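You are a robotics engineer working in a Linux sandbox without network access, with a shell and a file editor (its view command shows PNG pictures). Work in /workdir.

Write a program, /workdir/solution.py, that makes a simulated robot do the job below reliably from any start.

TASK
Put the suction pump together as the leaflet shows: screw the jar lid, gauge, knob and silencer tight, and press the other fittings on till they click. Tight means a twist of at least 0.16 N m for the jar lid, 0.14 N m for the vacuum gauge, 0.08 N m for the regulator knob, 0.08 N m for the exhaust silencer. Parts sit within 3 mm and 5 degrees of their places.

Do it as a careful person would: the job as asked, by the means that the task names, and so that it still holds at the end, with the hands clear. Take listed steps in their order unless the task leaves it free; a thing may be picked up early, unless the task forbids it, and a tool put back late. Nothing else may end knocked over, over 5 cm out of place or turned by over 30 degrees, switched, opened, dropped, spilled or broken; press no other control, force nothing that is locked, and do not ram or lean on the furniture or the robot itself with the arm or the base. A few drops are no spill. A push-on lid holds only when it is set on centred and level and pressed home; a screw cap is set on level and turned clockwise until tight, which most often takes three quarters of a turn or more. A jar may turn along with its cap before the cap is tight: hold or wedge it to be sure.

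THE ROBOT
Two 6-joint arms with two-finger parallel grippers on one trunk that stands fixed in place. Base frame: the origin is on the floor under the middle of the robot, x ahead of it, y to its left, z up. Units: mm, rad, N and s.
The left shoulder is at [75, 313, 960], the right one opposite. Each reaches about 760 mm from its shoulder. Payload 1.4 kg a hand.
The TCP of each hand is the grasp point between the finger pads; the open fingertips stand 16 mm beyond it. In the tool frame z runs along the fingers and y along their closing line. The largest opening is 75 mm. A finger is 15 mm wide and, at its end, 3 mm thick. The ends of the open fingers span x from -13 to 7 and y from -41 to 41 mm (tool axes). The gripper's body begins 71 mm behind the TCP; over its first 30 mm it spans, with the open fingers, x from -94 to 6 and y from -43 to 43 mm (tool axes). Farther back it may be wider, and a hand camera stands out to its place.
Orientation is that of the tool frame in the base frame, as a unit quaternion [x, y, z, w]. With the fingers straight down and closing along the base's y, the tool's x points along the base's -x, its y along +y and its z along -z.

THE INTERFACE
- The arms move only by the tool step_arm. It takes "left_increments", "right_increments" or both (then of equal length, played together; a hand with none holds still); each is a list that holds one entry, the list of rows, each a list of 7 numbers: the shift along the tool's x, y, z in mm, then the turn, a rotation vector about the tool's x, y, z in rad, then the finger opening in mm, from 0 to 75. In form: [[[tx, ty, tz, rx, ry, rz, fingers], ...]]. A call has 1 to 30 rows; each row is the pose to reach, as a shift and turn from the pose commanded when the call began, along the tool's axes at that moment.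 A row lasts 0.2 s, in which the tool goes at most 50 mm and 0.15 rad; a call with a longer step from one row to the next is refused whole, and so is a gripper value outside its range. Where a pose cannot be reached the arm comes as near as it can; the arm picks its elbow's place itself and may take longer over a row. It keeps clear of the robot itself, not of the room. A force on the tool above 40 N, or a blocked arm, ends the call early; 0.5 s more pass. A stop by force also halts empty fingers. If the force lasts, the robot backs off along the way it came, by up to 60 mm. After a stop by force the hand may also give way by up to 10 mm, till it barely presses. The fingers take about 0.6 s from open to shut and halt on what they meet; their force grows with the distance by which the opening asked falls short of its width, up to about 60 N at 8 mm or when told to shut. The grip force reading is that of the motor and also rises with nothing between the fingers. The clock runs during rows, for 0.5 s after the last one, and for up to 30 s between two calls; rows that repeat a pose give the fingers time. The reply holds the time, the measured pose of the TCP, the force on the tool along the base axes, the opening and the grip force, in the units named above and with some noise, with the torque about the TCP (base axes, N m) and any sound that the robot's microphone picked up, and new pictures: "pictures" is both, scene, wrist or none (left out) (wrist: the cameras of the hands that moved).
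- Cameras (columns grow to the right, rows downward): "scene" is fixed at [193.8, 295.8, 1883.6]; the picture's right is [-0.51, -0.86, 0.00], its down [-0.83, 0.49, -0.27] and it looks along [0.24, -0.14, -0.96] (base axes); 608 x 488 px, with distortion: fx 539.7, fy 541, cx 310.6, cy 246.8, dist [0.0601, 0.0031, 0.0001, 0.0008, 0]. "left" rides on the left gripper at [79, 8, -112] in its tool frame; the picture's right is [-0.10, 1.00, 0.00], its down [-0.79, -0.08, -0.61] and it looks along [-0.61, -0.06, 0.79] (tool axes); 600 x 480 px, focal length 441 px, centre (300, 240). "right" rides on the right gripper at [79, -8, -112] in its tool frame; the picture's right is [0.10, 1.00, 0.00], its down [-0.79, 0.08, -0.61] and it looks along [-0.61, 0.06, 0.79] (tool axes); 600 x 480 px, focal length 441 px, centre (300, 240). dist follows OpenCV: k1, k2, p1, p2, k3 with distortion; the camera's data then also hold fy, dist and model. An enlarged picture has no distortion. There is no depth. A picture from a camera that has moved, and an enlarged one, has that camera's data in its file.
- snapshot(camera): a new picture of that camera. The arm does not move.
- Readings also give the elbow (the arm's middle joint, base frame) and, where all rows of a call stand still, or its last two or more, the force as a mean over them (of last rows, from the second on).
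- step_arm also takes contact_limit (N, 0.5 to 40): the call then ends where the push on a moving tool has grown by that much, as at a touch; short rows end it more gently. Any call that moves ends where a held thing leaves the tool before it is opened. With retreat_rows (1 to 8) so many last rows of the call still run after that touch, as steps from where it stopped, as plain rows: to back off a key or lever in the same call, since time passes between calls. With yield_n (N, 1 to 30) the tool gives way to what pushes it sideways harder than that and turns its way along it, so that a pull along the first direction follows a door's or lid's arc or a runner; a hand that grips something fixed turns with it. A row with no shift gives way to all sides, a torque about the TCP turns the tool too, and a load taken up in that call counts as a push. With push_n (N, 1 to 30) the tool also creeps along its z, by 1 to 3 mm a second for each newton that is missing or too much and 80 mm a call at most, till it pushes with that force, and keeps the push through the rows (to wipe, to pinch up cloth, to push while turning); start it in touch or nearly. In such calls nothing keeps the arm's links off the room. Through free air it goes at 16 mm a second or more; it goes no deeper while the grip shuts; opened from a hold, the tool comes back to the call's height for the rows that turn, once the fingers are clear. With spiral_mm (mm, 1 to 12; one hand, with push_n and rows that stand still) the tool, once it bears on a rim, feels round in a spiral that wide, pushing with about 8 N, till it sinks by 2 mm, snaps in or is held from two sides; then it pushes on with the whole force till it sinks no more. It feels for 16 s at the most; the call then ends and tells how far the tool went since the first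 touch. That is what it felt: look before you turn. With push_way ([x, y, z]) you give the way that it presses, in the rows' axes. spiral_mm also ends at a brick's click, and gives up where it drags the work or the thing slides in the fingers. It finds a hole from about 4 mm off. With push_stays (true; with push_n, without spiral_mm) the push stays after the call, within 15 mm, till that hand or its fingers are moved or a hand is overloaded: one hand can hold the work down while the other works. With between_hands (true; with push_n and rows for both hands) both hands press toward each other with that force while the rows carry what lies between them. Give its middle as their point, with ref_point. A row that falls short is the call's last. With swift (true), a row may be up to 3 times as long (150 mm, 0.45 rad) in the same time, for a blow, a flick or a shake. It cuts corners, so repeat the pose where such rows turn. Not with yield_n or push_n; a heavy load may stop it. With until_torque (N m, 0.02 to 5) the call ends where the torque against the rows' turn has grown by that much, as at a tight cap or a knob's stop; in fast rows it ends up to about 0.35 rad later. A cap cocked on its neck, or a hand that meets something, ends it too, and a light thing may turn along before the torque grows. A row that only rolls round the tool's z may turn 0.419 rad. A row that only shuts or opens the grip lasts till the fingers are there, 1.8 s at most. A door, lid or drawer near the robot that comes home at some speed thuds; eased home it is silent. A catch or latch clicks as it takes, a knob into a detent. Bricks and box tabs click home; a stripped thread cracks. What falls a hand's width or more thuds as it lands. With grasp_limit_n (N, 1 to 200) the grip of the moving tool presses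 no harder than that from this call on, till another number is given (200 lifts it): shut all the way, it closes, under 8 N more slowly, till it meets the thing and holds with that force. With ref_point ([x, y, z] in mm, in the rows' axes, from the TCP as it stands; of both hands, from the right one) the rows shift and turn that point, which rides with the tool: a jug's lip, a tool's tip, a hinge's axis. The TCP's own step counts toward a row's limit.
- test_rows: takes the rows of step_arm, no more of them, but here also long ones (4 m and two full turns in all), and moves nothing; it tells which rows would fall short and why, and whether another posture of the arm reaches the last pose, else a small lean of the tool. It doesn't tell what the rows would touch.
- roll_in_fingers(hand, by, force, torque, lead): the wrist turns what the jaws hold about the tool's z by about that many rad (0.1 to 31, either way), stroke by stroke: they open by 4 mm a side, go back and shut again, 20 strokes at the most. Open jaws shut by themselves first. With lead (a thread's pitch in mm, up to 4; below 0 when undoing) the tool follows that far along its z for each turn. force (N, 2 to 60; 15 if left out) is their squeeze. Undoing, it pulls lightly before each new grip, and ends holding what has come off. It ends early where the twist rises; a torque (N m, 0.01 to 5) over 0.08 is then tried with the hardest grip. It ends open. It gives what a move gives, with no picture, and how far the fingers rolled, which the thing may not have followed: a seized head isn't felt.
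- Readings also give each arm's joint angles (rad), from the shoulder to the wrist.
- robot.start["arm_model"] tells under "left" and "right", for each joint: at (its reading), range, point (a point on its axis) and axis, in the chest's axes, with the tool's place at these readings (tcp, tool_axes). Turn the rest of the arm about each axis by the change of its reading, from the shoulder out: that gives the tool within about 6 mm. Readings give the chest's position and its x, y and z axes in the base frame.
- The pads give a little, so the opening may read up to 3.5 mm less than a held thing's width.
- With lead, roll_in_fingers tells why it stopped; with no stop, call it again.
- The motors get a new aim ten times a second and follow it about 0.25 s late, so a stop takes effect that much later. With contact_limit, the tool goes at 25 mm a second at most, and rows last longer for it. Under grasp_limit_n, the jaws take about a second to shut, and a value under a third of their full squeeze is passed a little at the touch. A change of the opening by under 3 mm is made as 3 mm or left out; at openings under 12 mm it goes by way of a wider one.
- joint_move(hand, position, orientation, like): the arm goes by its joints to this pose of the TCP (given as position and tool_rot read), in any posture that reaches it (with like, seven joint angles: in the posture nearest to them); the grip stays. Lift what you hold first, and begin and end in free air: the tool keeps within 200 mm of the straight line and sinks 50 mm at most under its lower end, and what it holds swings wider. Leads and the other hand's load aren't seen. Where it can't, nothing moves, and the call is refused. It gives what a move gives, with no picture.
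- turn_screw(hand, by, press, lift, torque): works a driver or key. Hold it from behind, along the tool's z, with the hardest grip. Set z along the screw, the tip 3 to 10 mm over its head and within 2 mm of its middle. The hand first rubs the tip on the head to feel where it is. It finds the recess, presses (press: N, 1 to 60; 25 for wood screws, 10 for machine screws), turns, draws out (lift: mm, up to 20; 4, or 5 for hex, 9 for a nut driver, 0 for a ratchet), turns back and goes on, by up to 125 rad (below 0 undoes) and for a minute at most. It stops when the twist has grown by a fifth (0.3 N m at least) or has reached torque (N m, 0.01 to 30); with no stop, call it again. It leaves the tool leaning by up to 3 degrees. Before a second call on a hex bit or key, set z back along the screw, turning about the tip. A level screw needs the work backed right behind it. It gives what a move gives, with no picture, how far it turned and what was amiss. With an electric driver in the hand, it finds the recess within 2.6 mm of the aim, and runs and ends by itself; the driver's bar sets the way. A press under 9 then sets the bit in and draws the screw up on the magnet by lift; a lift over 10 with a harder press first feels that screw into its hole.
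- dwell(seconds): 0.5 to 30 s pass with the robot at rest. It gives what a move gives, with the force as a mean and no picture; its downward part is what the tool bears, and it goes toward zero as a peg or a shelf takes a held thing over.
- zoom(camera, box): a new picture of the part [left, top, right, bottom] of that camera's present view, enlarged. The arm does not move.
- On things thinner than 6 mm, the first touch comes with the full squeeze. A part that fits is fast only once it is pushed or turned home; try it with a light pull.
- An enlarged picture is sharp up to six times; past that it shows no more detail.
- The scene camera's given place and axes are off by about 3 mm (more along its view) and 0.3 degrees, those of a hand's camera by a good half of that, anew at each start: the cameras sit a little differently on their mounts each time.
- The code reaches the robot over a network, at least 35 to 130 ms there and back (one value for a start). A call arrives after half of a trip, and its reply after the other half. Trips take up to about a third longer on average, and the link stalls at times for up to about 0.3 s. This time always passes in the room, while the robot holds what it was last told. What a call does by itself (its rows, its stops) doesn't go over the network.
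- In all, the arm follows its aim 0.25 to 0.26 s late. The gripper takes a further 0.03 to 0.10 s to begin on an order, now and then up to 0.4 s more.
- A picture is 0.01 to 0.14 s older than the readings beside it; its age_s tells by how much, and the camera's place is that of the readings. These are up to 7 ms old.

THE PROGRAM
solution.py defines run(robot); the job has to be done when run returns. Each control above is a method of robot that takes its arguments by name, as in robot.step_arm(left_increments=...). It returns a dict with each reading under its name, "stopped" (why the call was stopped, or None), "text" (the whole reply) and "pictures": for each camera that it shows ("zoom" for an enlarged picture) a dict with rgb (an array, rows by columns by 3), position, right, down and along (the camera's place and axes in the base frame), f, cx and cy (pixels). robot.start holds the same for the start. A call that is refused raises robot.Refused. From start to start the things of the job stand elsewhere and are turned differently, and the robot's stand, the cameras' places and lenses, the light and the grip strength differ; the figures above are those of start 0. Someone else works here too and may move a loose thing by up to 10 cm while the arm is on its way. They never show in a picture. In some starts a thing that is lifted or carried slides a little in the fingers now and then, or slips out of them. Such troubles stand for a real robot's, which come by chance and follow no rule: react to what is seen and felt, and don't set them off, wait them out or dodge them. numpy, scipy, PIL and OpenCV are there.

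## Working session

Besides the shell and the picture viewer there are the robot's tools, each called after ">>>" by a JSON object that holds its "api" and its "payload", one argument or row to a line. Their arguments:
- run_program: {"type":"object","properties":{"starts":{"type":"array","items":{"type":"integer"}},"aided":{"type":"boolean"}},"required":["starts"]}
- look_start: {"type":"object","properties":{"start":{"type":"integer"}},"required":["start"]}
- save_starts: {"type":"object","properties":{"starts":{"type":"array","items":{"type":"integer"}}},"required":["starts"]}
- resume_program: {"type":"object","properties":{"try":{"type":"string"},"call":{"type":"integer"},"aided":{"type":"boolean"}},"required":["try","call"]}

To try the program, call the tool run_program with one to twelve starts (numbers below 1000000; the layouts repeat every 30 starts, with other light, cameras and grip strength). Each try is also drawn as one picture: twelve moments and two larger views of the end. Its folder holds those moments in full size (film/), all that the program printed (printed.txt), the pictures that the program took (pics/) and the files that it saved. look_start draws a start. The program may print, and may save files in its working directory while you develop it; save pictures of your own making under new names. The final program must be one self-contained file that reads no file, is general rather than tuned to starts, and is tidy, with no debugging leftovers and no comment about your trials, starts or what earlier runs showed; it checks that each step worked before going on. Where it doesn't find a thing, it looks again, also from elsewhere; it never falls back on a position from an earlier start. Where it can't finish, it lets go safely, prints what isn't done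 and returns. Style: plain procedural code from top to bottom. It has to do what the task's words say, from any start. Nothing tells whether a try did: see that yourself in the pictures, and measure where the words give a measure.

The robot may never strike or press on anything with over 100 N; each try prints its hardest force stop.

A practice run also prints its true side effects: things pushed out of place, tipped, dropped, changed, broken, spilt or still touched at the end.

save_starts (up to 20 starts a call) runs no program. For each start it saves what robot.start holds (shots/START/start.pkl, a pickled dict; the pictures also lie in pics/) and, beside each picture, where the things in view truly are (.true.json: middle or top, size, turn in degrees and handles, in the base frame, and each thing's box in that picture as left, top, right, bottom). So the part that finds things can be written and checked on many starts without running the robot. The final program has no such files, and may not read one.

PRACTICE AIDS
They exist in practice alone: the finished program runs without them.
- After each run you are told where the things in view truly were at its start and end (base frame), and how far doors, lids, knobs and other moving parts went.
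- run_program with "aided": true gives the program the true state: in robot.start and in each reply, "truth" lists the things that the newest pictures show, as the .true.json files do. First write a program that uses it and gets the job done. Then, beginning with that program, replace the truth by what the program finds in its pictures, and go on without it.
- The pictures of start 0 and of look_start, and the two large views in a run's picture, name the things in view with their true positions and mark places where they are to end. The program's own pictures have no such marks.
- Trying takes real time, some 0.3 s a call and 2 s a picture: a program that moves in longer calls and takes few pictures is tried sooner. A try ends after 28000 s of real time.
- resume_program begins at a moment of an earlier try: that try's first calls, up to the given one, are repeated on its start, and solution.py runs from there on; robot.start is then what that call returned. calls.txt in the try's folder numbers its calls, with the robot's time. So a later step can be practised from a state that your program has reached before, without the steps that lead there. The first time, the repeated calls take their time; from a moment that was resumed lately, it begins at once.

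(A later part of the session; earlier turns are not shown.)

```bash
cd /workdir && cat src/h_main.py; cat dev/fb.py dev/h.py dev/wrap.py dev/mk.sh
```

```text
# ---------------------------------------------------------------- the job

# What has to be in place before a part, besides the thing that it sits on.
AFTER = {"lid": ("ball", "gasket"), "pipe": ("lid", "filter")}


def check_ball(hand):
    """Looks down the cage for the ball."""
    mouth = seat_poses("ball")[0][:3, 3]
    goal = viewpoint(hand, mouth, (180, 280), lambda q, sight: sight[:, 2] + 0.01 * np.linalg.norm(q - arms[hand]["q"], axis=1))
    if goal is None:
        raise Setback("the cage can't be looked into")
    travel(hand, goal)
    view = look(hand)
    uv = project(view, apply(inverse(camera_pose(view)), mouth + np.vstack([circle(r, 16) for r in (3, 6, 8)])))
    return (sample(colour_features(view["image"])[..., 0], uv) > 0.25).mean() > 0.08


def shows_on_seat(name, views):
    """Whether views show a part on its seat, and all the way down if neither a click nor a tight thread has told so."""
    noted, seat = dict(world["things"][name]), pose_of(name)
    share = best_of(name, [seat], views, SEATED, MEDIUM)
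    miss = difference(pose_of(name), seat)
    world["things"][name] = noted
    return share > 0.25 and (JOBS[name]["way"] == "screw" or clicked() or (length(miss[:3]) < 3 and length(miss[3:]) < 0.06))


def inspect(name):
    """Pictures of a part on its seat from several sides; of the lid they also tell how far round it has come to rest."""
    views = look_round(middle_of(name), (200, 320))
    settle(views, None)
    if name == "lid":
        best_of(name, seat_poses(name), views, TURNING, NARROW)
        best_of(name, pose_of(name) @ pose(rot_z(np.array([-0.15, 0, 0.15]))), views, TURNING, NARROW * 4)
        put(name, pose(rot_z(heading(world["things"][name]["pose"])), JOBS[name]["at"]), JOBS[name]["on"])
    return views


def check_seat(hand, name):
    """Looks at a part that has been put on, from several sides if one won't do. Returns whether it sits as it should."""
    return (name != "lid" and shows_on_seat(name, [look(hand)])) or shows_on_seat(name, inspect(name))


def finish(name, hand):
    """Tightens or tamps a part that is on its seat if it needs that, and checks it."""
    if JOBS[name]["way"] == "screw":
        hand = tighten(name)
    if name == "gasket":
        hand = tamp(name)
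    if not (check_ball(hand) if name == "ball" else check_seat(hand, name)):
        lose(name)
        raise Setback("it isn't on its seat")
    world["fitted"].append(name)


def recover():
    """Brings both hands back into free air after a setback."""
    for hand in sorted(HANDS, key=lambda each: held_by(each) is not None):
        arm, name = arms[hand], held_by(hand)
        if arm["push"].any():
            bear(hand, 0)
        if not name and arm["grip"] < arm["opening"] - 3:
            set_grip(hand, min(arm["opening"] + 14, 75))
        if name and length(offset_of(name)) < JOBS[name]["entry"] + 10:
            lift(hand, 22)
        if arm_clearance(hand, true_joints(hand)) < 12:
            withdraw(hand)


def advance(name):
    """Takes a part one step further: finds it, picks it up, changes the grasp on it, puts it on or finishes it."""
    holder = parent_of(name)
    if "pump" in world["lost"]:
        search("pump")
    elif name not in world["things"] or name in world["lost"]:
        search(name)
    elif holder is None:
        pick(name)
    elif holder in HANDS:
        clear_away(OTHER[holder])
        seat = None if world["change"] else best_seat(holder, name)
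        if seat is None:
            change_grasp(holder, name)
        else:
            put_on(holder, name, seat)
    else:
        finish(name, min(HANDS, key=lambda hand: length(pose_of(hand)[:3, 3] - middle_of(name))))


def empty_hands():
    """Lays aside what the hands still hold."""
    for hand in HANDS * 3:
        if held_by(hand):
            attempt("making room", clear_away, OTHER[hand])
            if not attempt("laying aside", lay_aside, hand, held_by(hand)):
                attempt("backing off", recover)


def assemble(name):
    searches, world["doubted"] = 0, {}
    for _ in range(24):
        searches = 0 if name in world["things"] else searches + 1
        if name in world["fitted"] or searches > 2:
            return
        if not attempt(name, advance, name):
            attempt("backing off", recover)
            if name == "elbow":
                attempt("lid", inspect, "lid")
    empty_hands()


def run(robot):
    begin(robot)
    if attempt("looking round", survey) or attempt("looking round again", survey):
        for _ in range(3):
            if all_seats_in_reach():
                break
            if not attempt("pump", tow_pump):
                attempt("backing off", recover)
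                attempt("pump", search, "pump")
        for name in PARTS * 2:
            if all(other in ["pump"] + world["fitted"] for other in (JOBS[name]["on"], *AFTER.get(name, ()))):
                assemble(name)
    for hand in HANDS:
        attempt("parking", clear_away, hand)
    missing = [name for name in PARTS if name not in world["fitted"]]
    print("Not fitted: " + ", ".join(missing) if missing else "The pump is assembled.")
"""fb.py [-j k] RUN..|RUN:n..: replays saved searches with the present code"""
exec(open('/workdir/dev/h.py').read())
def load_find(f):
    name,views,(w,a),tr=pickle.load(open(f,'rb'));world.clear();world.update(w);arms.update(a)
    for v in views: v['image']=v['image'].astype(np.float32)
    t=tr.get(LONG[name]);ref=min((l for l in LANDMARKS if LONG[l] in tr),key=lambda l:length(middle_of(l)-t['centre']))
    G=truth_pose(tr[LONG[ref]],ref);G[2,3]=TABLE_Z
    return name,views,apply(pose_of(ref)@inverse(G),np.array(t['centre'])),t.get('tilt',0)
def files(args): return sum([sorted(glob.glob('/workdir/runs/%s*/find_%s.pkl'%tuple((a+':*').split(':')[:2]))) for a in args],[])
if __name__=='__main__':
    A=sys.argv[1:];fs=files(A[2:])[int(A[1])::2] if A[0]=='-j' else files(A);ok=0;t0=time.time()
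    for f in fs:
        name,views,c,tl=load_find(f);seen=len(best_views(views,c,99));r=find_again(name,views)
        good=r and length(middle_of(name)-c)<6 and (name=='ball' or abs(np.degrees(tilt(pose_of(name)))-tl)<10);ok+=good
        if not good: print(f.split('/')[3]+':'+f.split('_')[-1][:-4],name,'%d/%d'%(seen,len(views)),c.round().astype(int),tl,'WRONG %.0fmm %.0f'%(length(middle_of(name)-c),np.degrees(tilt(pose_of(name)))) if r else 'none',flush=True)
    print(ok,'of',len(fs),'%.0f s'%(time.time()-t0))
"""dev harness: exec all src files into the caller's namespace"""
import glob,pickle,sys,time,os
for _f in sorted(glob.glob('/workdir/src/*.py')): exec(compile(open(_f).read(),_f,'exec'))
np.set_printoptions(precision=2,suppress=True,linewidth=200)
from PIL import Image
LONG={'pump':'pump unit','jar':'collection jar','cage':'float cage','ball':'float ball','gasket':'jar gasket','holster':'wand holster','wand':'suction wand','lid':'jar lid','elbow':'patient elbow','filter':'bacteria filter','pipe':'link pipe','gauge':'vacuum gauge','knob':'regulator knob','silencer':'exhaust silencer','handle':'carrying handle','jar tray':'jar tray','fittings tray':'fittings tray','leaflet':'suction pump leaflet'}
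CN='BARE TEAL CREAM DARK BLUE BRASS WHITE GREY GLASS RED ORANGE YELLOW GREEN PURPLE SKY BRONZE STEEL BLACK CASE SLATE'.split()
def hcat(ims):
    h=max(i.shape[0] for i in ims)
    return np.hstack([np.pad(i,((0,h-i.shape[0]),(0,3),(0,0))) for i in ims])
def vcat(ims):
    h=max(i.shape[1] for i in ims)
    return np.vstack([np.pad(i,((0,3),(0,h-i.shape[1]),(0,0))) for i in ims])
def grid(ims,cols): return vcat([hcat(ims[i:i+cols]) for i in range(0,len(ims),cols)])
def show(im,name='/workdir/v/a.png'): Image.fromarray(im).save(name)
def drawn(view,names=None,scale=1,box=None,fingers=False,spacing=3):
    im=np.clip(255*(np.maximum(view['image'],0)/170)**0.75,0,255).astype(np.uint8)
    o=np.zeros(2)
    if box is not None:
        cx,cy,r=box;o=np.rint([cx-r,cy-r]);r=int(r)
        im=cv2.warpAffine(im,np.array([[1,0,-o[0]],[0,1,-o[1]]],float),(2*r,2*r))
    im=cv2.resize(im,None,fx=scale,fy=scale,interpolation=cv2.INTER_CUBIC)
    C=inverse(camera_pose(view))
    ls=[outline(view,SHAPES[n],C@pose_of(n,view),solids_in(view,[n]),spacing) for n in (world['things'] if names is None else names) if n in world['things']]
    if fingers: ls.append(outline(view,view['fingers'],inverse(mount(view['hand'])),[],4,False))
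    for l in ls:
        for u in ((l['uv']-o+0.5)*scale).astype(int):
            if 0<=u[0]<im.shape[1]-1 and 0<=u[1]<im.shape[0]-1:
                im[u[1],u[0]]=(255,0,255)
                if scale>1.9: im[u[1]:u[1]+2,u[0]:u[0]+2]=(255,0,255)
    return im
def crop(view,name,size=300,names=None,pad=1.15):
    P=apply(inverse(camera_pose(view))@pose_of(name,view),SHAPES[name]['middle']);u=project(view,P);r=int(np.clip(pad*SHAPES[name]['radius']*view['f']/max(P[2],30),25,300))
    return drawn(view,[name] if names is None else names,size/2/r,(u[0],u[1],r))
def truth_pose(t,name):
    R=rot_z(np.radians(t['yaw']));p=np.array(t['centre'])-R@SHAPES[name]['middle'];p[2]=t['foot_top_z'][0]
    return pose(R,p)
def blank():
    world.clear();world['things']={};world['wall']=900
    for h in HANDS: arms[h]=dict(hand=h,calibration=np.zeros(len(CALIBRATION_SPREAD)),gain=np.ones(3,np.float32),error=np.zeros(6),lag=np.zeros(6),levers=np.zeros(6),q=np.array([-.7,-.15,1.9,1.4,1.57,0]),opening=75)
def load009(st):
    truth,out=pickle.load(open(f'/workdir/runs/009_start{st}/z.pkl','rb'))
    blank();views=[]
    for h,T,r in out:
        q=np.delete(r[h+'_joint angles'],2);a=arms[h]
        a['lag']=np.clip(a['lag']+(q-a['q'])/.003,-1,1);a['q']=q;a['levers']=weight_levers(h,q);a['opening']=r[h+'_opening']
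        views.append(make_view(h,r['pictures'][h]))
    for h in HANDS: balance_colours(h,[v for v in views if v['hand']==h])
    return truth,views
def load011(st):
    truth,out=pickle.load(open(f'/workdir/runs/011_start{st}/z.pkl','rb'))
    blank();views=[]
    for h,T,r,n,z in out:
        q=np.delete(r[h+'_joint angles'],2);a=arms[h]
        a['lag']=np.clip(a['lag']+(q-a['q'])/.003,-1,1);a['q']=q;a['levers']=weight_levers(h,q);a['opening']=r[h+'_opening']
        views.append(make_view(h,r['pictures'][h]));views[-1].update(target=n,zoom=z,opening=a['opening'],cam={k:v for k,v in r['pictures'][h].items() if k!='rgb'})
    for h in HANDS: balance_colours(h,[v for v in views if v['hand']==h])
    return truth,views
def report(views):
    for h in HANDS:
        c=arms[h]['calibration'];k=np.array([1,1,1,1e3,1e3,1e3])
        print('   ',(c[OFFSET]*1e3).round(),(c[PLAY]*1e3).round(1),(c[MOUNT]*k).round(1),(c[ROOT]*k).round()[:5],(c[SAG][1:5]*1e3).round(),'err',(np.std([v['error'] for v in views if v['hand']==h],0)*1e3).round(1))
def zoomed(v):
    z=v['zoom'];s=z['f']/v['f'];c=np.array([z['cx'],z['cy']])-.5;h,w=z['rgb'].shape[:2]
    M=np.array([[s,0,c[0]-s*v['c'][0]],[0,s,c[1]-s*v['c'][1]]])
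    return {**v,'f':z['f'],'c':c,'error':v['error'].copy(),'image':cv2.GaussianBlur(z['rgb'].astype(np.float32),(0,0),0.7)*arms[v['hand']]['gain'],'clear':cv2.warpAffine(v['clear'].astype(np.uint8),M,(w,h))>0}

def loadcal(st,tag='cal'):
    truth,views=load011(st) if st in (0,2,6,10) else load009(st)
    w,a,errs=pickle.load(open(f'/workdir/dev/{tag}{st}.pkl','rb'));world.update(w);arms.update(a)
    for v,e in zip(views,errs): v['error']=e
    return truth,views
def savecal(st,views,tag='cal'): pickle.dump((world,arms,[v['error'] for v in views]),open(f'/workdir/dev/{tag}{st}.pkl','wb'))
STARTS=(0,2,6,10,1,3,4,5,7,8,9,11,13,15,18)
ORDER=('ball','gasket','lid','knob','wand','silencer','elbow','pipe','jar','holster','cage','filter','gauge','handle')
def versus(truth,n):
    t=truth[LONG[n]];tray='jar tray' if t['centre'][1]>100 else 'fittings tray';G=truth_pose(truth[tray],tray)@inverse(pose_of(tray))
    T=G@pose_of(n);d=apply(T,SHAPES[n]['middle'])-t['centre']
    return d,np.degrees(tilt(T))-t.get('tilt',0),np.degrees(wrapped(heading(T)-np.radians(t['yaw']),KINDS[n]['period'])) if KINDS[n]['period'] else 0
def loadraw(st):
    f=sorted(glob.glob(f'/workdir/runs/01[45]_start{st}/z.pkl')+glob.glob(f'/workdir/data/scan{st}.pkl'))[-1]
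    truth,raw=pickle.load(open(f,'rb'));blank();views=[];world.update({'unseen top':900,'random':np.random.default_rng(0),'heard':''})
    for h,a,p in raw:
        arms[h].update(a);arms[h]['opening']=float(a['opening']);views.append(make_view(h,p))
    for h in HANDS: balance_colours(h,[v for v in views if v['hand']==h]);arms[h].update(q=PARKED.copy(),grip=75)
    return truth,views
RAWS=(0,1,2,3,4,7,8,9,11,13)
def loadworld(st,tag):
    truth,views=loadraw(st)
    w,a,errs=pickle.load(open(f'/workdir/dev/{tag}{st}.pkl','rb'));world.update(w);arms.update(a)
    for v,e in zip(views,errs): v['error']=e
    return truth,views
def loadrun(run,last=80,first=0):
    """views of a run's snapshots, rebuilt from its log (and pics in older runs)"""
    import json
    d=glob.glob(f'/workdir/runs/{run}*')[0];M,log=pickle.load(open(d+'/log.pkl','rb'));blank();views=[];truth={}
    world.update({'unseen top':900,'random':np.random.default_rng(0),'heard':'','fitted':[]})
    js={f:json.load(open(f)) for f in sorted(glob.glob(d+'/pics/*t.json'))}
    for n,(name,kw,r) in log.items():
        if n>last: break
        for t in r.get('truth',[]): truth[t['name']]=t
        if name!='snapshot': take_in(r)
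        elif n>=first:
            h=kw['camera'];p=(forward(h,arms[h]['q'])@CAMERA_MOUNT[h])[:3,3]
            if 'pictures' in r: pic=r['pictures'][h]
            else:
                f=min(js,key=lambda f:length(js[f]['position']-p))
                if length(js[f]['position']-p)>8: continue
                pic={**js[f],'rgb':np.array(Image.open(f[:-4]+'png'))[...,:3]}
            views.append(make_view(h,pic));views[-1]['n']=n
    for h in HANDS: balance_colours(h,[v for v in views if v['hand']==h]);arms[h].update(q=PARKED.copy(),grip=75)
    return truth,views
def at_call(run,first,last):
    """state of the last checkpoint up to call first, and the views taken in calls first..last"""
    d=glob.glob(f'/workdir/runs/{run}*')[0];M,log=pickle.load(open(d+'/log.pkl','rb'))
    k=max(n for n in (int(f.split('cp_')[1][:-4]) for f in glob.glob(d+'/cp_*.pkl')) if n<=first)
    (w,a),_,truth=pickle.load(open(f'{d}/cp_{k}.pkl','rb'));world.clear();world.update(w);arms.update(a);views=[]
    for n in range(k+1,last+1):
        name,kw,r=log[n]
        for t in r.get('truth',[]): truth[t['name']]=t
        if name!='snapshot': take_in(r)
        elif n>=first: views.append(make_view(kw['camera'],r['pictures'][kw['camera']]));views[-1]['n']=n
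    return truth,views
"""dev wrapper: exec after h.py. Proxy logs all calls; checkpoints; diagnostics."""
import json,copy,traceback
class Proxy:
    def __init__(s,robot): s.r=robot;s.start=robot.start;s.Refused=robot.Refused;s.n=0;s.log={};s.t=robot.start.get('t',0);s.real=0;s.last=robot.start;s.truth={t['name']:t for t in robot.start.get('truth',[])};s.fresh=set()
    def __getattr__(s,name):
        def call(**kw):
            t0=time.time();s.n+=1
            r=getattr(s.r,name)(**kw);s.real+=time.time()-t0;s.t=r.get('t',s.t)
            if 'truth' in r: s.fresh={t['name'] for t in r['truth']}
            for t in r.get('truth',[]): s.truth[t['name']]=t
            s.log[s.n]=(name,kw,dict(r))
            if name!='snapshot':
                s.last=r
                x=[l[:110] for l in r['text'].splitlines() if 'torque grew' not in l and not l.startswith(('left_','right_','head ','chest','t:','stops so far','left joints','right joints'))]
                if x: say('TEXT',*x)
            return r
        return call
def say(*a): print('%4.0f #%d'%(world['robot'].t,world['robot'].n),*a,flush=True)
def state(): return copy.deepcopy(({k:v for k,v in world.items() if k not in('robot','views')},arms))
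def checkpoint():
    R=world['robot'];pickle.dump((state(),R.n,R.truth),open(f'cp_{R.n}.pkl','wb'))
def restore(robot,path):
    (w,a),n,truth=pickle.load(open(path,'rb'));world.update(w);arms.update(a);world.setdefault('wall',pose_of('jar tray')[1,3]+290);world['robot']=robot;robot.n=n;robot.truth={**truth,**robot.truth}
LOOKS={};MOVES=[];NOW=[None]
def off_truth(n):
    tr=world['robot'].truth
    if n is None or LONG[n] not in world['robot'].fresh or n not in world['things']: return ''
    ref=min(LANDMARKS,key=lambda l:length(middle_of(l)-middle_of(n)))
    if LONG[ref] not in tr: return ''
    t=tr[LONG[n]];G=truth_pose(tr[LONG[ref]],ref);G[2,3]=TABLE_Z;T=G@inverse(pose_of(ref))@pose_of(n)
    return 'd%s tilt %.0f/%s'%((apply(T,SHAPES[n]['middle'])-t['centre']).round().astype(int),np.degrees(tilt(T)),t.get('tilt'))
def wrap(name,after=None,before=None):
    f=globals()[name]
    def g(*a,**k):
        x=before(*a,**k) if before else None
        r=f(*a,**k)
        if after: after(r,x,*a,**k)
        return r
    globals()[name]=g
SUP={}
wrap('fit',lambda r,x,*a,**k:SUP.update(r))
def _looked(view,before,hand):
    n=world['robot'].n;m=held_by(hand)
    LOOKS[n]=({**view,'image':view['image'].astype(np.float16)},before,state(),NOW[0],copy.deepcopy(world['robot'].truth))
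    say('look',hand[0],'pump %.2f/%d'%SUP['pump'],*(['held %.2f/%d'%SUP[m]] if m else []),off_truth(NOW[0]),'e%d'%(1e3*np.abs(view['error']).max()))
wrap('look',_looked,lambda *a:state())
def _drove(r,x,hand,commands,*_,**o):
    a=arms[hand];MOVES.append(dict(n=world['robot'].n,hand=hand,q0=x[0],c0=x[1],q=a['q'].copy(),c=a['command'].copy(),push=a['push'].copy(),rows=len(commands),by=sys._getframe(2).f_code.co_name))
wrap('drive',_drove,lambda hand,*a,**k:(arms[hand]['q'].copy(),arms[hand]['command'].copy()))
def _miss(hand,goal,point,weights):
    o=pose(None,apply(inverse(goal),point));return difference(goal@o,tool_pose(arms[hand])@o)
wrap('trim',lambda r,x,*a:say('trim',x[0][:3].round(1),'->',_miss(*a)[:3].round(1),'%.1fdeg'%np.degrees(length(_miss(*a)[3:5])),world['robot'].n-x[1]),lambda *a:(_miss(*a),world['robot'].n))
COUNT={}
def _adv(name):
    COUNT[name]=COUNT.get(name,0)+1;COUNT.setdefault(name+'t',world['robot'].t);checkpoint()
    assert COUNT[name]<20 and world['robot'].t-COUNT[name+'t']<600,'abort'
    NOW[0]=name;say('==',name,parent_of(name) if name in world['things'] else 'MISSING')
wrap('advance',None,_adv)
_assemble=assemble
def assemble(name):
    try: _assemble(name)
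    except AssertionError:
        print('x: ABORTED')
        empty_hands()
wrap('tow_pump',lambda r,x:say('TEXT towed',middle_of('pump').round(),world['robot'].truth.get('pump unit',{}).get('centre')),lambda:(checkpoint(),NOW.__setitem__(0,'pump')))
wrap('choose_grasp',lambda r,x,n,*a:say('grasp',r[0],r[1][0],round(np.degrees(LEANS[r[1][1]])),r[1][2],r[2]))
wrap('shows_on_seat',lambda r,x,n,v:print('   seat',n,'%.2f'%SUP[n][0],'' if r else 'NO',off_truth(n)))
wrap('plan_strokes',lambda r,x,n:say('strokes',r[0],round(np.degrees(LEANS[r[1][1]])),round(np.degrees(r[2]))))
wrap('take',lambda r,x,h,n,i:say('took',arms[h]['opening'],x),lambda h,n,i:'%.2f/%d '%SUP[n]+off_truth(n))
wrap('lead_in',lambda r,x,h,n,*a:say('lead_in',r,offset_of(n).round(1),'F',arms[h]['force'].round()))
wrap('bear',lambda r,x,h,f,*a:say('bear',int(f),offset_of(NOW[0]).round(1) if held_by(h) else '','%.1fdeg'%np.degrees(tilt(pose_of(NOW[0]))) if held_by(h) else '','F',arms[h]['force'].round()))
wrap('turn',lambda r,x,h,n,T,an,*a,**k:k.get('swift') or say('turn',r,'%.0f/%.0f'%(np.degrees(-heading(tool_pose(arms[h])@inverse(T)))%360,np.degrees(an[-1])),'Mz',world['robot'].last[h+'_moment'][2],'grip',world['robot'].last[h+'_grip_force']))
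def _surveyed(r,x):
    tr=world['robot'].truth
    say('survey',[n for n in PARTS if n not in world['things']],[(n,np.r_[versus(tr,n)].round().tolist()) for n in PARTS if tr and n in world['things'] and LONG[n] in tr and (length(versus(tr,n)[0])>5 or abs(versus(tr,n)[1])>4 or abs(versus(tr,n)[2])>6)])
wrap('survey',_surveyed)
def _found(r,x,name,views):
    if True:
        R=world['robot'];pickle.dump((name,[{**v,'image':v['image'].astype(np.float16)} for v in views],x,R.truth),open(f'find_{R.n}.pkl','wb'))
        t=R.truth.get(LONG[name],{});say('found',r,len(views),off_truth(name),t.get('centre'),t.get('tilt'))
wrap('find_again',_found,lambda *a,**k:state())
def dropping(names):
    """practice only: open the fingers part of the way to the seat"""
    f=put_on;left=set(names);rng=np.random.default_rng(1)
    def g(hand,name,seat):
        if name not in left: return f(hand,name,seat)
        left.remove(name);a=true_joints(hand);way=np.array([a]+route(hand,joints_at(hand,tool_over(name,seat,JOBS[name]['entry']+22))))
        way=np.vstack([np.linspace(u,v,10) for u,v in zip(way,way[1:])]);way=way[1:2+int(rng.uniform(0.1,0.75)*len(way))]
        drive(hand,commands_along(hand,way,38,0));set_grip(hand,min(arms[hand]['opening']+25,75));lose(name);raise Setback('TEST DROP')
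    globals()['put_on']=g
def dump():
    pickle.dump(LOOKS,open('looks.pkl','wb'));pickle.dump((MOVES,world['robot'].log),open('log.pkl','wb'))
_run=run
def dev_run(robot,body=None):
    robot=Proxy(robot);sys.stdout=open('o.txt','w');t0=time.time()
    try: (body or _run)(robot)
    except Exception: print('\n'.join(l for l in traceback.format_exc().splitlines() if l.strip(' ~^') and '<string>' not in l)[-500:])
    say('end; real %.0f in calls %.0f'%(time.time()-t0,robot.real));dump();sys.stdout.flush()
def resume(path,names):
    def body(robot):
        restore(robot,glob.glob('/workdir/runs/%s*/cp_%s.pkl'%tuple(path.split(':')))[0])
        for name in names: assemble(name)
    return lambda robot:dev_run(robot,body)
run=dev_run
# mk.sh dev|final|inline [extra code]
cd /workdir
parts() { cat $(ls src/*.py | LC_ALL=C sort | sed 's/b2_colours/TMP/;s/b_shapes/b2_colours/;s/TMP/b_shapes/'); }
if [ "$1" = final ]; then parts > solution.py
elif [ "$1" = inline ]; then (parts; grep -v '^for _f in' dev/h.py; cat dev/wrap.py; printf "$2\n") > solution.py
else printf "exec(open('/workdir/dev/h.py').read());exec(open('/workdir/dev/wrap.py').read())\n$2\n" > solution.py; fi
```

```bash
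cd /workdir && cat dev/dryall.sh dev/dry.py dev/ft.py dev/ed.py dev/q.sh && export OMP_NUM_THREADS=1 OPENBLAS_NUM_THREADS=1 && (time bash dev/dryall.sh) 2>&1 | tail -40
```

```text
export OMP_NUM_THREADS=1 OPENBLAS_NUM_THREADS=1; cd /workdir; python dev/dry.py 0 1 2 3 4 & python dev/dry.py 7 8 9 11 13; wait; python dev/s.py dry | grep '##\|!\|end\|File\|Error' | cut -c1-200 | sed -z 's/_\n/ /g'
"""dry.py ST..: planning-level run with an ideal robot and no vision"""
exec(open('/workdir/dev/h.py').read())
class Fake:
    class Refused(Exception): pass
    def __init__(s): s.q={h:PARKED.copy() for h in HANDS};s.o=dict.fromkeys(HANDS,75);s.t=0;s.turned=0;s.start=s.reply()
    def reply(s,stopped=None,text=''):
        r=dict(t=s.t,stopped=stopped,text=text)
        for h in HANDS: r.update({h+'_joint angles':np.insert(s.q[h],2,0),h+'_position':forward(h,s.q[h])[:3,3],h+'_opening':s.o[h],h+'_wrist_force':[0,0,5],h+'_moment':[0,0,0],h+'_grip_force':0})
        return r
    def joint_move(s,**k): return s.reply()
    def step_arm(s,**k):
        h='left' if 'left_increments' in k else 'right';rows=np.array(k[h+'_increments'][0]);s.t+=0.2*len(rows)+0.7
        T=forward(h,s.q[h])@pose(Rotation.from_rotvec(np.vstack([np.zeros(3),rows[:,3:6]])).as_matrix(),np.vstack([np.zeros(3),rows[:,:3]]));m=3 if k.get('swift') else 1
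        assert len(rows)<=30 and np.linalg.norm(np.diff(T[:,:3,3],axis=0),axis=1).max()<=50*m and np.linalg.norm(rot_vector(T[1:,:3,:3]@np.swapaxes(T[:-1,:3,:3],1,2)),axis=1).max()<=0.15*m,'refused'
        assert 0<=rows[:,6].min() and rows[:,6].max()<=75
        s.q[h]=joints_for(h,T[-1]);assert not np.isnan(s.q[h]).any()
        if rows[-1,6]>0: s.o[h]=rows[-1,6]
        elif 'grasp_limit_n' in k and WIDTH[0]: s.o[h]=WIDTH[0]-1
        if 'until_torque' in k:
            s.turned+=1
            if s.turned>2: return s.reply('torque')
        return s.reply()
WIDTH=[0]
def holding(hand,q,lead=0): return q
def look(hand): SUP.update({n:(1,1) for n in PARTS+LANDMARKS});return {'image':np.zeros(1),'error':np.zeros(6)}
def best_of(*a): return 1
def fit(v,s,*a,**k): return {n:(1,1) for n in s}
def check_seat(*a): return True
def press_home(hand,name): return True
_cb=check_ball
def check_ball(hand):
    try: _cb(hand)
    except KeyError: return True
_st=start_thread
def start_thread(*a): world['robot'].r.turned=0;_st(*a);return True
def search(name): pass
exec(open('/workdir/dev/wrap.py').read())
def checkpoint(): pass
def state(): return None
wrap('take',lambda *a:WIDTH.__setitem__(0,0),lambda h,n,i:WIDTH.__setitem__(0,JOBS[n]['holds'][i[0]]['width']))
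wrap('tighten',lambda *a:WIDTH.__setitem__(0,0),lambda n:WIDTH.__setitem__(0,JOBS[n]['holds'][0]['width']))
def setup(things):
    robot=Proxy(Fake());begin(robot);world['things'].update(copy.deepcopy(things));world['unseen top']=680;world['wall']=pose_of('jar tray')[1,3]+290;COUNT.clear()
def things_of(st):
    f=sorted(glob.glob(f'/workdir/data/things{st}.pkl'))
    return pickle.load(open(f[0],'rb')) if f else pickle.load(open(f'/workdir/dev/sv{st}.pkl','rb'))[0]['things']
if __name__=='__main__':
    for st in sys.argv[1:]:
        os.makedirs(f'/workdir/runs/dry{st}_',exist_ok=True);sys.stdout=open(f'/workdir/runs/dry{st}_/o.txt','w');t0=time.time()
        try:
            setup(things_of(st))
            for n in PARTS: assemble(n)
        except AssertionError as e: print('x:',e)
        except Exception: print('\n'.join(l for l in traceback.format_exc().splitlines() if l.strip(' ~^') and '<string>' not in l)[-500:])
        say('end; real %.0f'%(time.time()-t0),[n for n in PARTS if n not in world['fitted']]);sys.stdout.flush()
"""ft.py k: for each saved search, fit from the true centre and tilt; stores the true pose"""
__name__='x';exec(open('/workdir/dev/fb.py').read())
for f in files(sys.argv[2:])[int(sys.argv[1])::2]:
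    g=f.replace('find_','true_')
    if os.path.exists(g): continue
    name,views,c,tl=load_find(f);near=best_views(views,c,4);put(name,np.eye(4))
    spins=np.arange(0,KINDS[name]['period']-0.01,np.pi/4) if KINDS[name]['period'] and tl>5 else [0]
    Ps=[pose(R,c-R@SHAPES[name]['middle']) for a in np.arange(0,6.28,np.pi/8) for s in spins for R in [rot_z(a)@rot_x(np.radians(tl))@rot_z(s)]]
    if near:
        r=[(best_of(name,[T],near,(3,3,3,.1,.1,.3),(9,4,2)),pose_of(name)) for T in Ps];r.sort(key=lambda x:-x[0])
        s=best_of(name,[T for _,T in r[:4]],near,(3,3,3,.1,.1,.3),MEDIUM)
    else: s=0
    pickle.dump((s,pose_of(name)),open(g,'wb'))
"""tiny edit helper: with F('d') as f: f.sub(a,b); f.fn('name',text)"""
import glob,re
class F:
    def __init__(s,k): s.p=glob.glob(f'/workdir/src/{k}_*.py')[0] if '/' not in k else k;s.s=open(s.p).read()
    def __enter__(s): return s
    def __exit__(s,t,*a):
        if t is None: open(s.p,'w').write(s.s)
    def sub(s,a,b,n=1):
        assert s.s.count(a)==n,(s.s.count(a),a);s.s=s.s.replace(a,b)
    def fn(s,name,text):
        m=re.search(r'^def %s\(.*?(?=\n\n\n|\n*\Z)'%name,s.s,re.S|re.M);assert m,name
        s.s=s.s[:m.start()]+text.strip('\n')+s.s[m.end():] if text else s.s[:m.start()]+s.s[m.end():].lstrip('\n')
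# q.sh RUN: only the lines with something unusual
cd /workdir; python dev/s.py $@ | cut -c1-900 | sed 's/ seat 0\.[0-9]* d\[[ 012-]*\] tilt 0\/[0123]$//; s/ <stopped in row[^>]*left the tool[^>]*> ![^!]*!/ SLIP/g; s/ 20N <snap> 2[0-9]N\| <snap> 20N\| <snap>\| 20N 2[78]N$\| 19N$//; s/ 20N 25N 30N 34N 38N/ 38N/g' | grep -v '^[0-9]*s #[0-9]* [a-z]*:\( [lr][0-9/-]*\(([a-z ]*)\)\?\( [LR]#[0-9]*\)*\)* in[-0-9]*\( st:[lr0-9/-]* T\(5[3-6]\|7[0-4]\|21[3-8]\)[0-9] T[0-9]*\)\?$'
## dry0  568 #248 end; real 36 []
## dry11  577 #248 end; real 24 []
## dry13  554 #238 end; real 25 []
## dry1  593 #250 end; real 27 []
## dry2  623 #264 end; real 74 []
## dry3 430s #192 holster: !no grasp suits it! SEARCH#192 SEARCH#192
480s #209 wand: !r/src/f_plan.py", line 334, in choose_grasp!
  File "/workdir/src/f_plan.py", line 163, in seat_costs
  File "/workdir/src/f_plan.py", line 67, in seat_poses
  File "/workdir/src/c_vision.py", line 57, in pose_of
    return pose_of(parent_of(name), view) @ world["things"][name]["pose"] !'holster'!
 480 #209 end; real 15 ['holster', 'wand', 'handle']
## dry4  561 #249 end; real 23 []
## dry7  552 #238 end; real 27 []
## dry8  533 #231 end; real 30 []
## dry9  612 #264 end; real 37 []

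real	2m56.179s
user	5m9.507s
sys	0m7.440s
```

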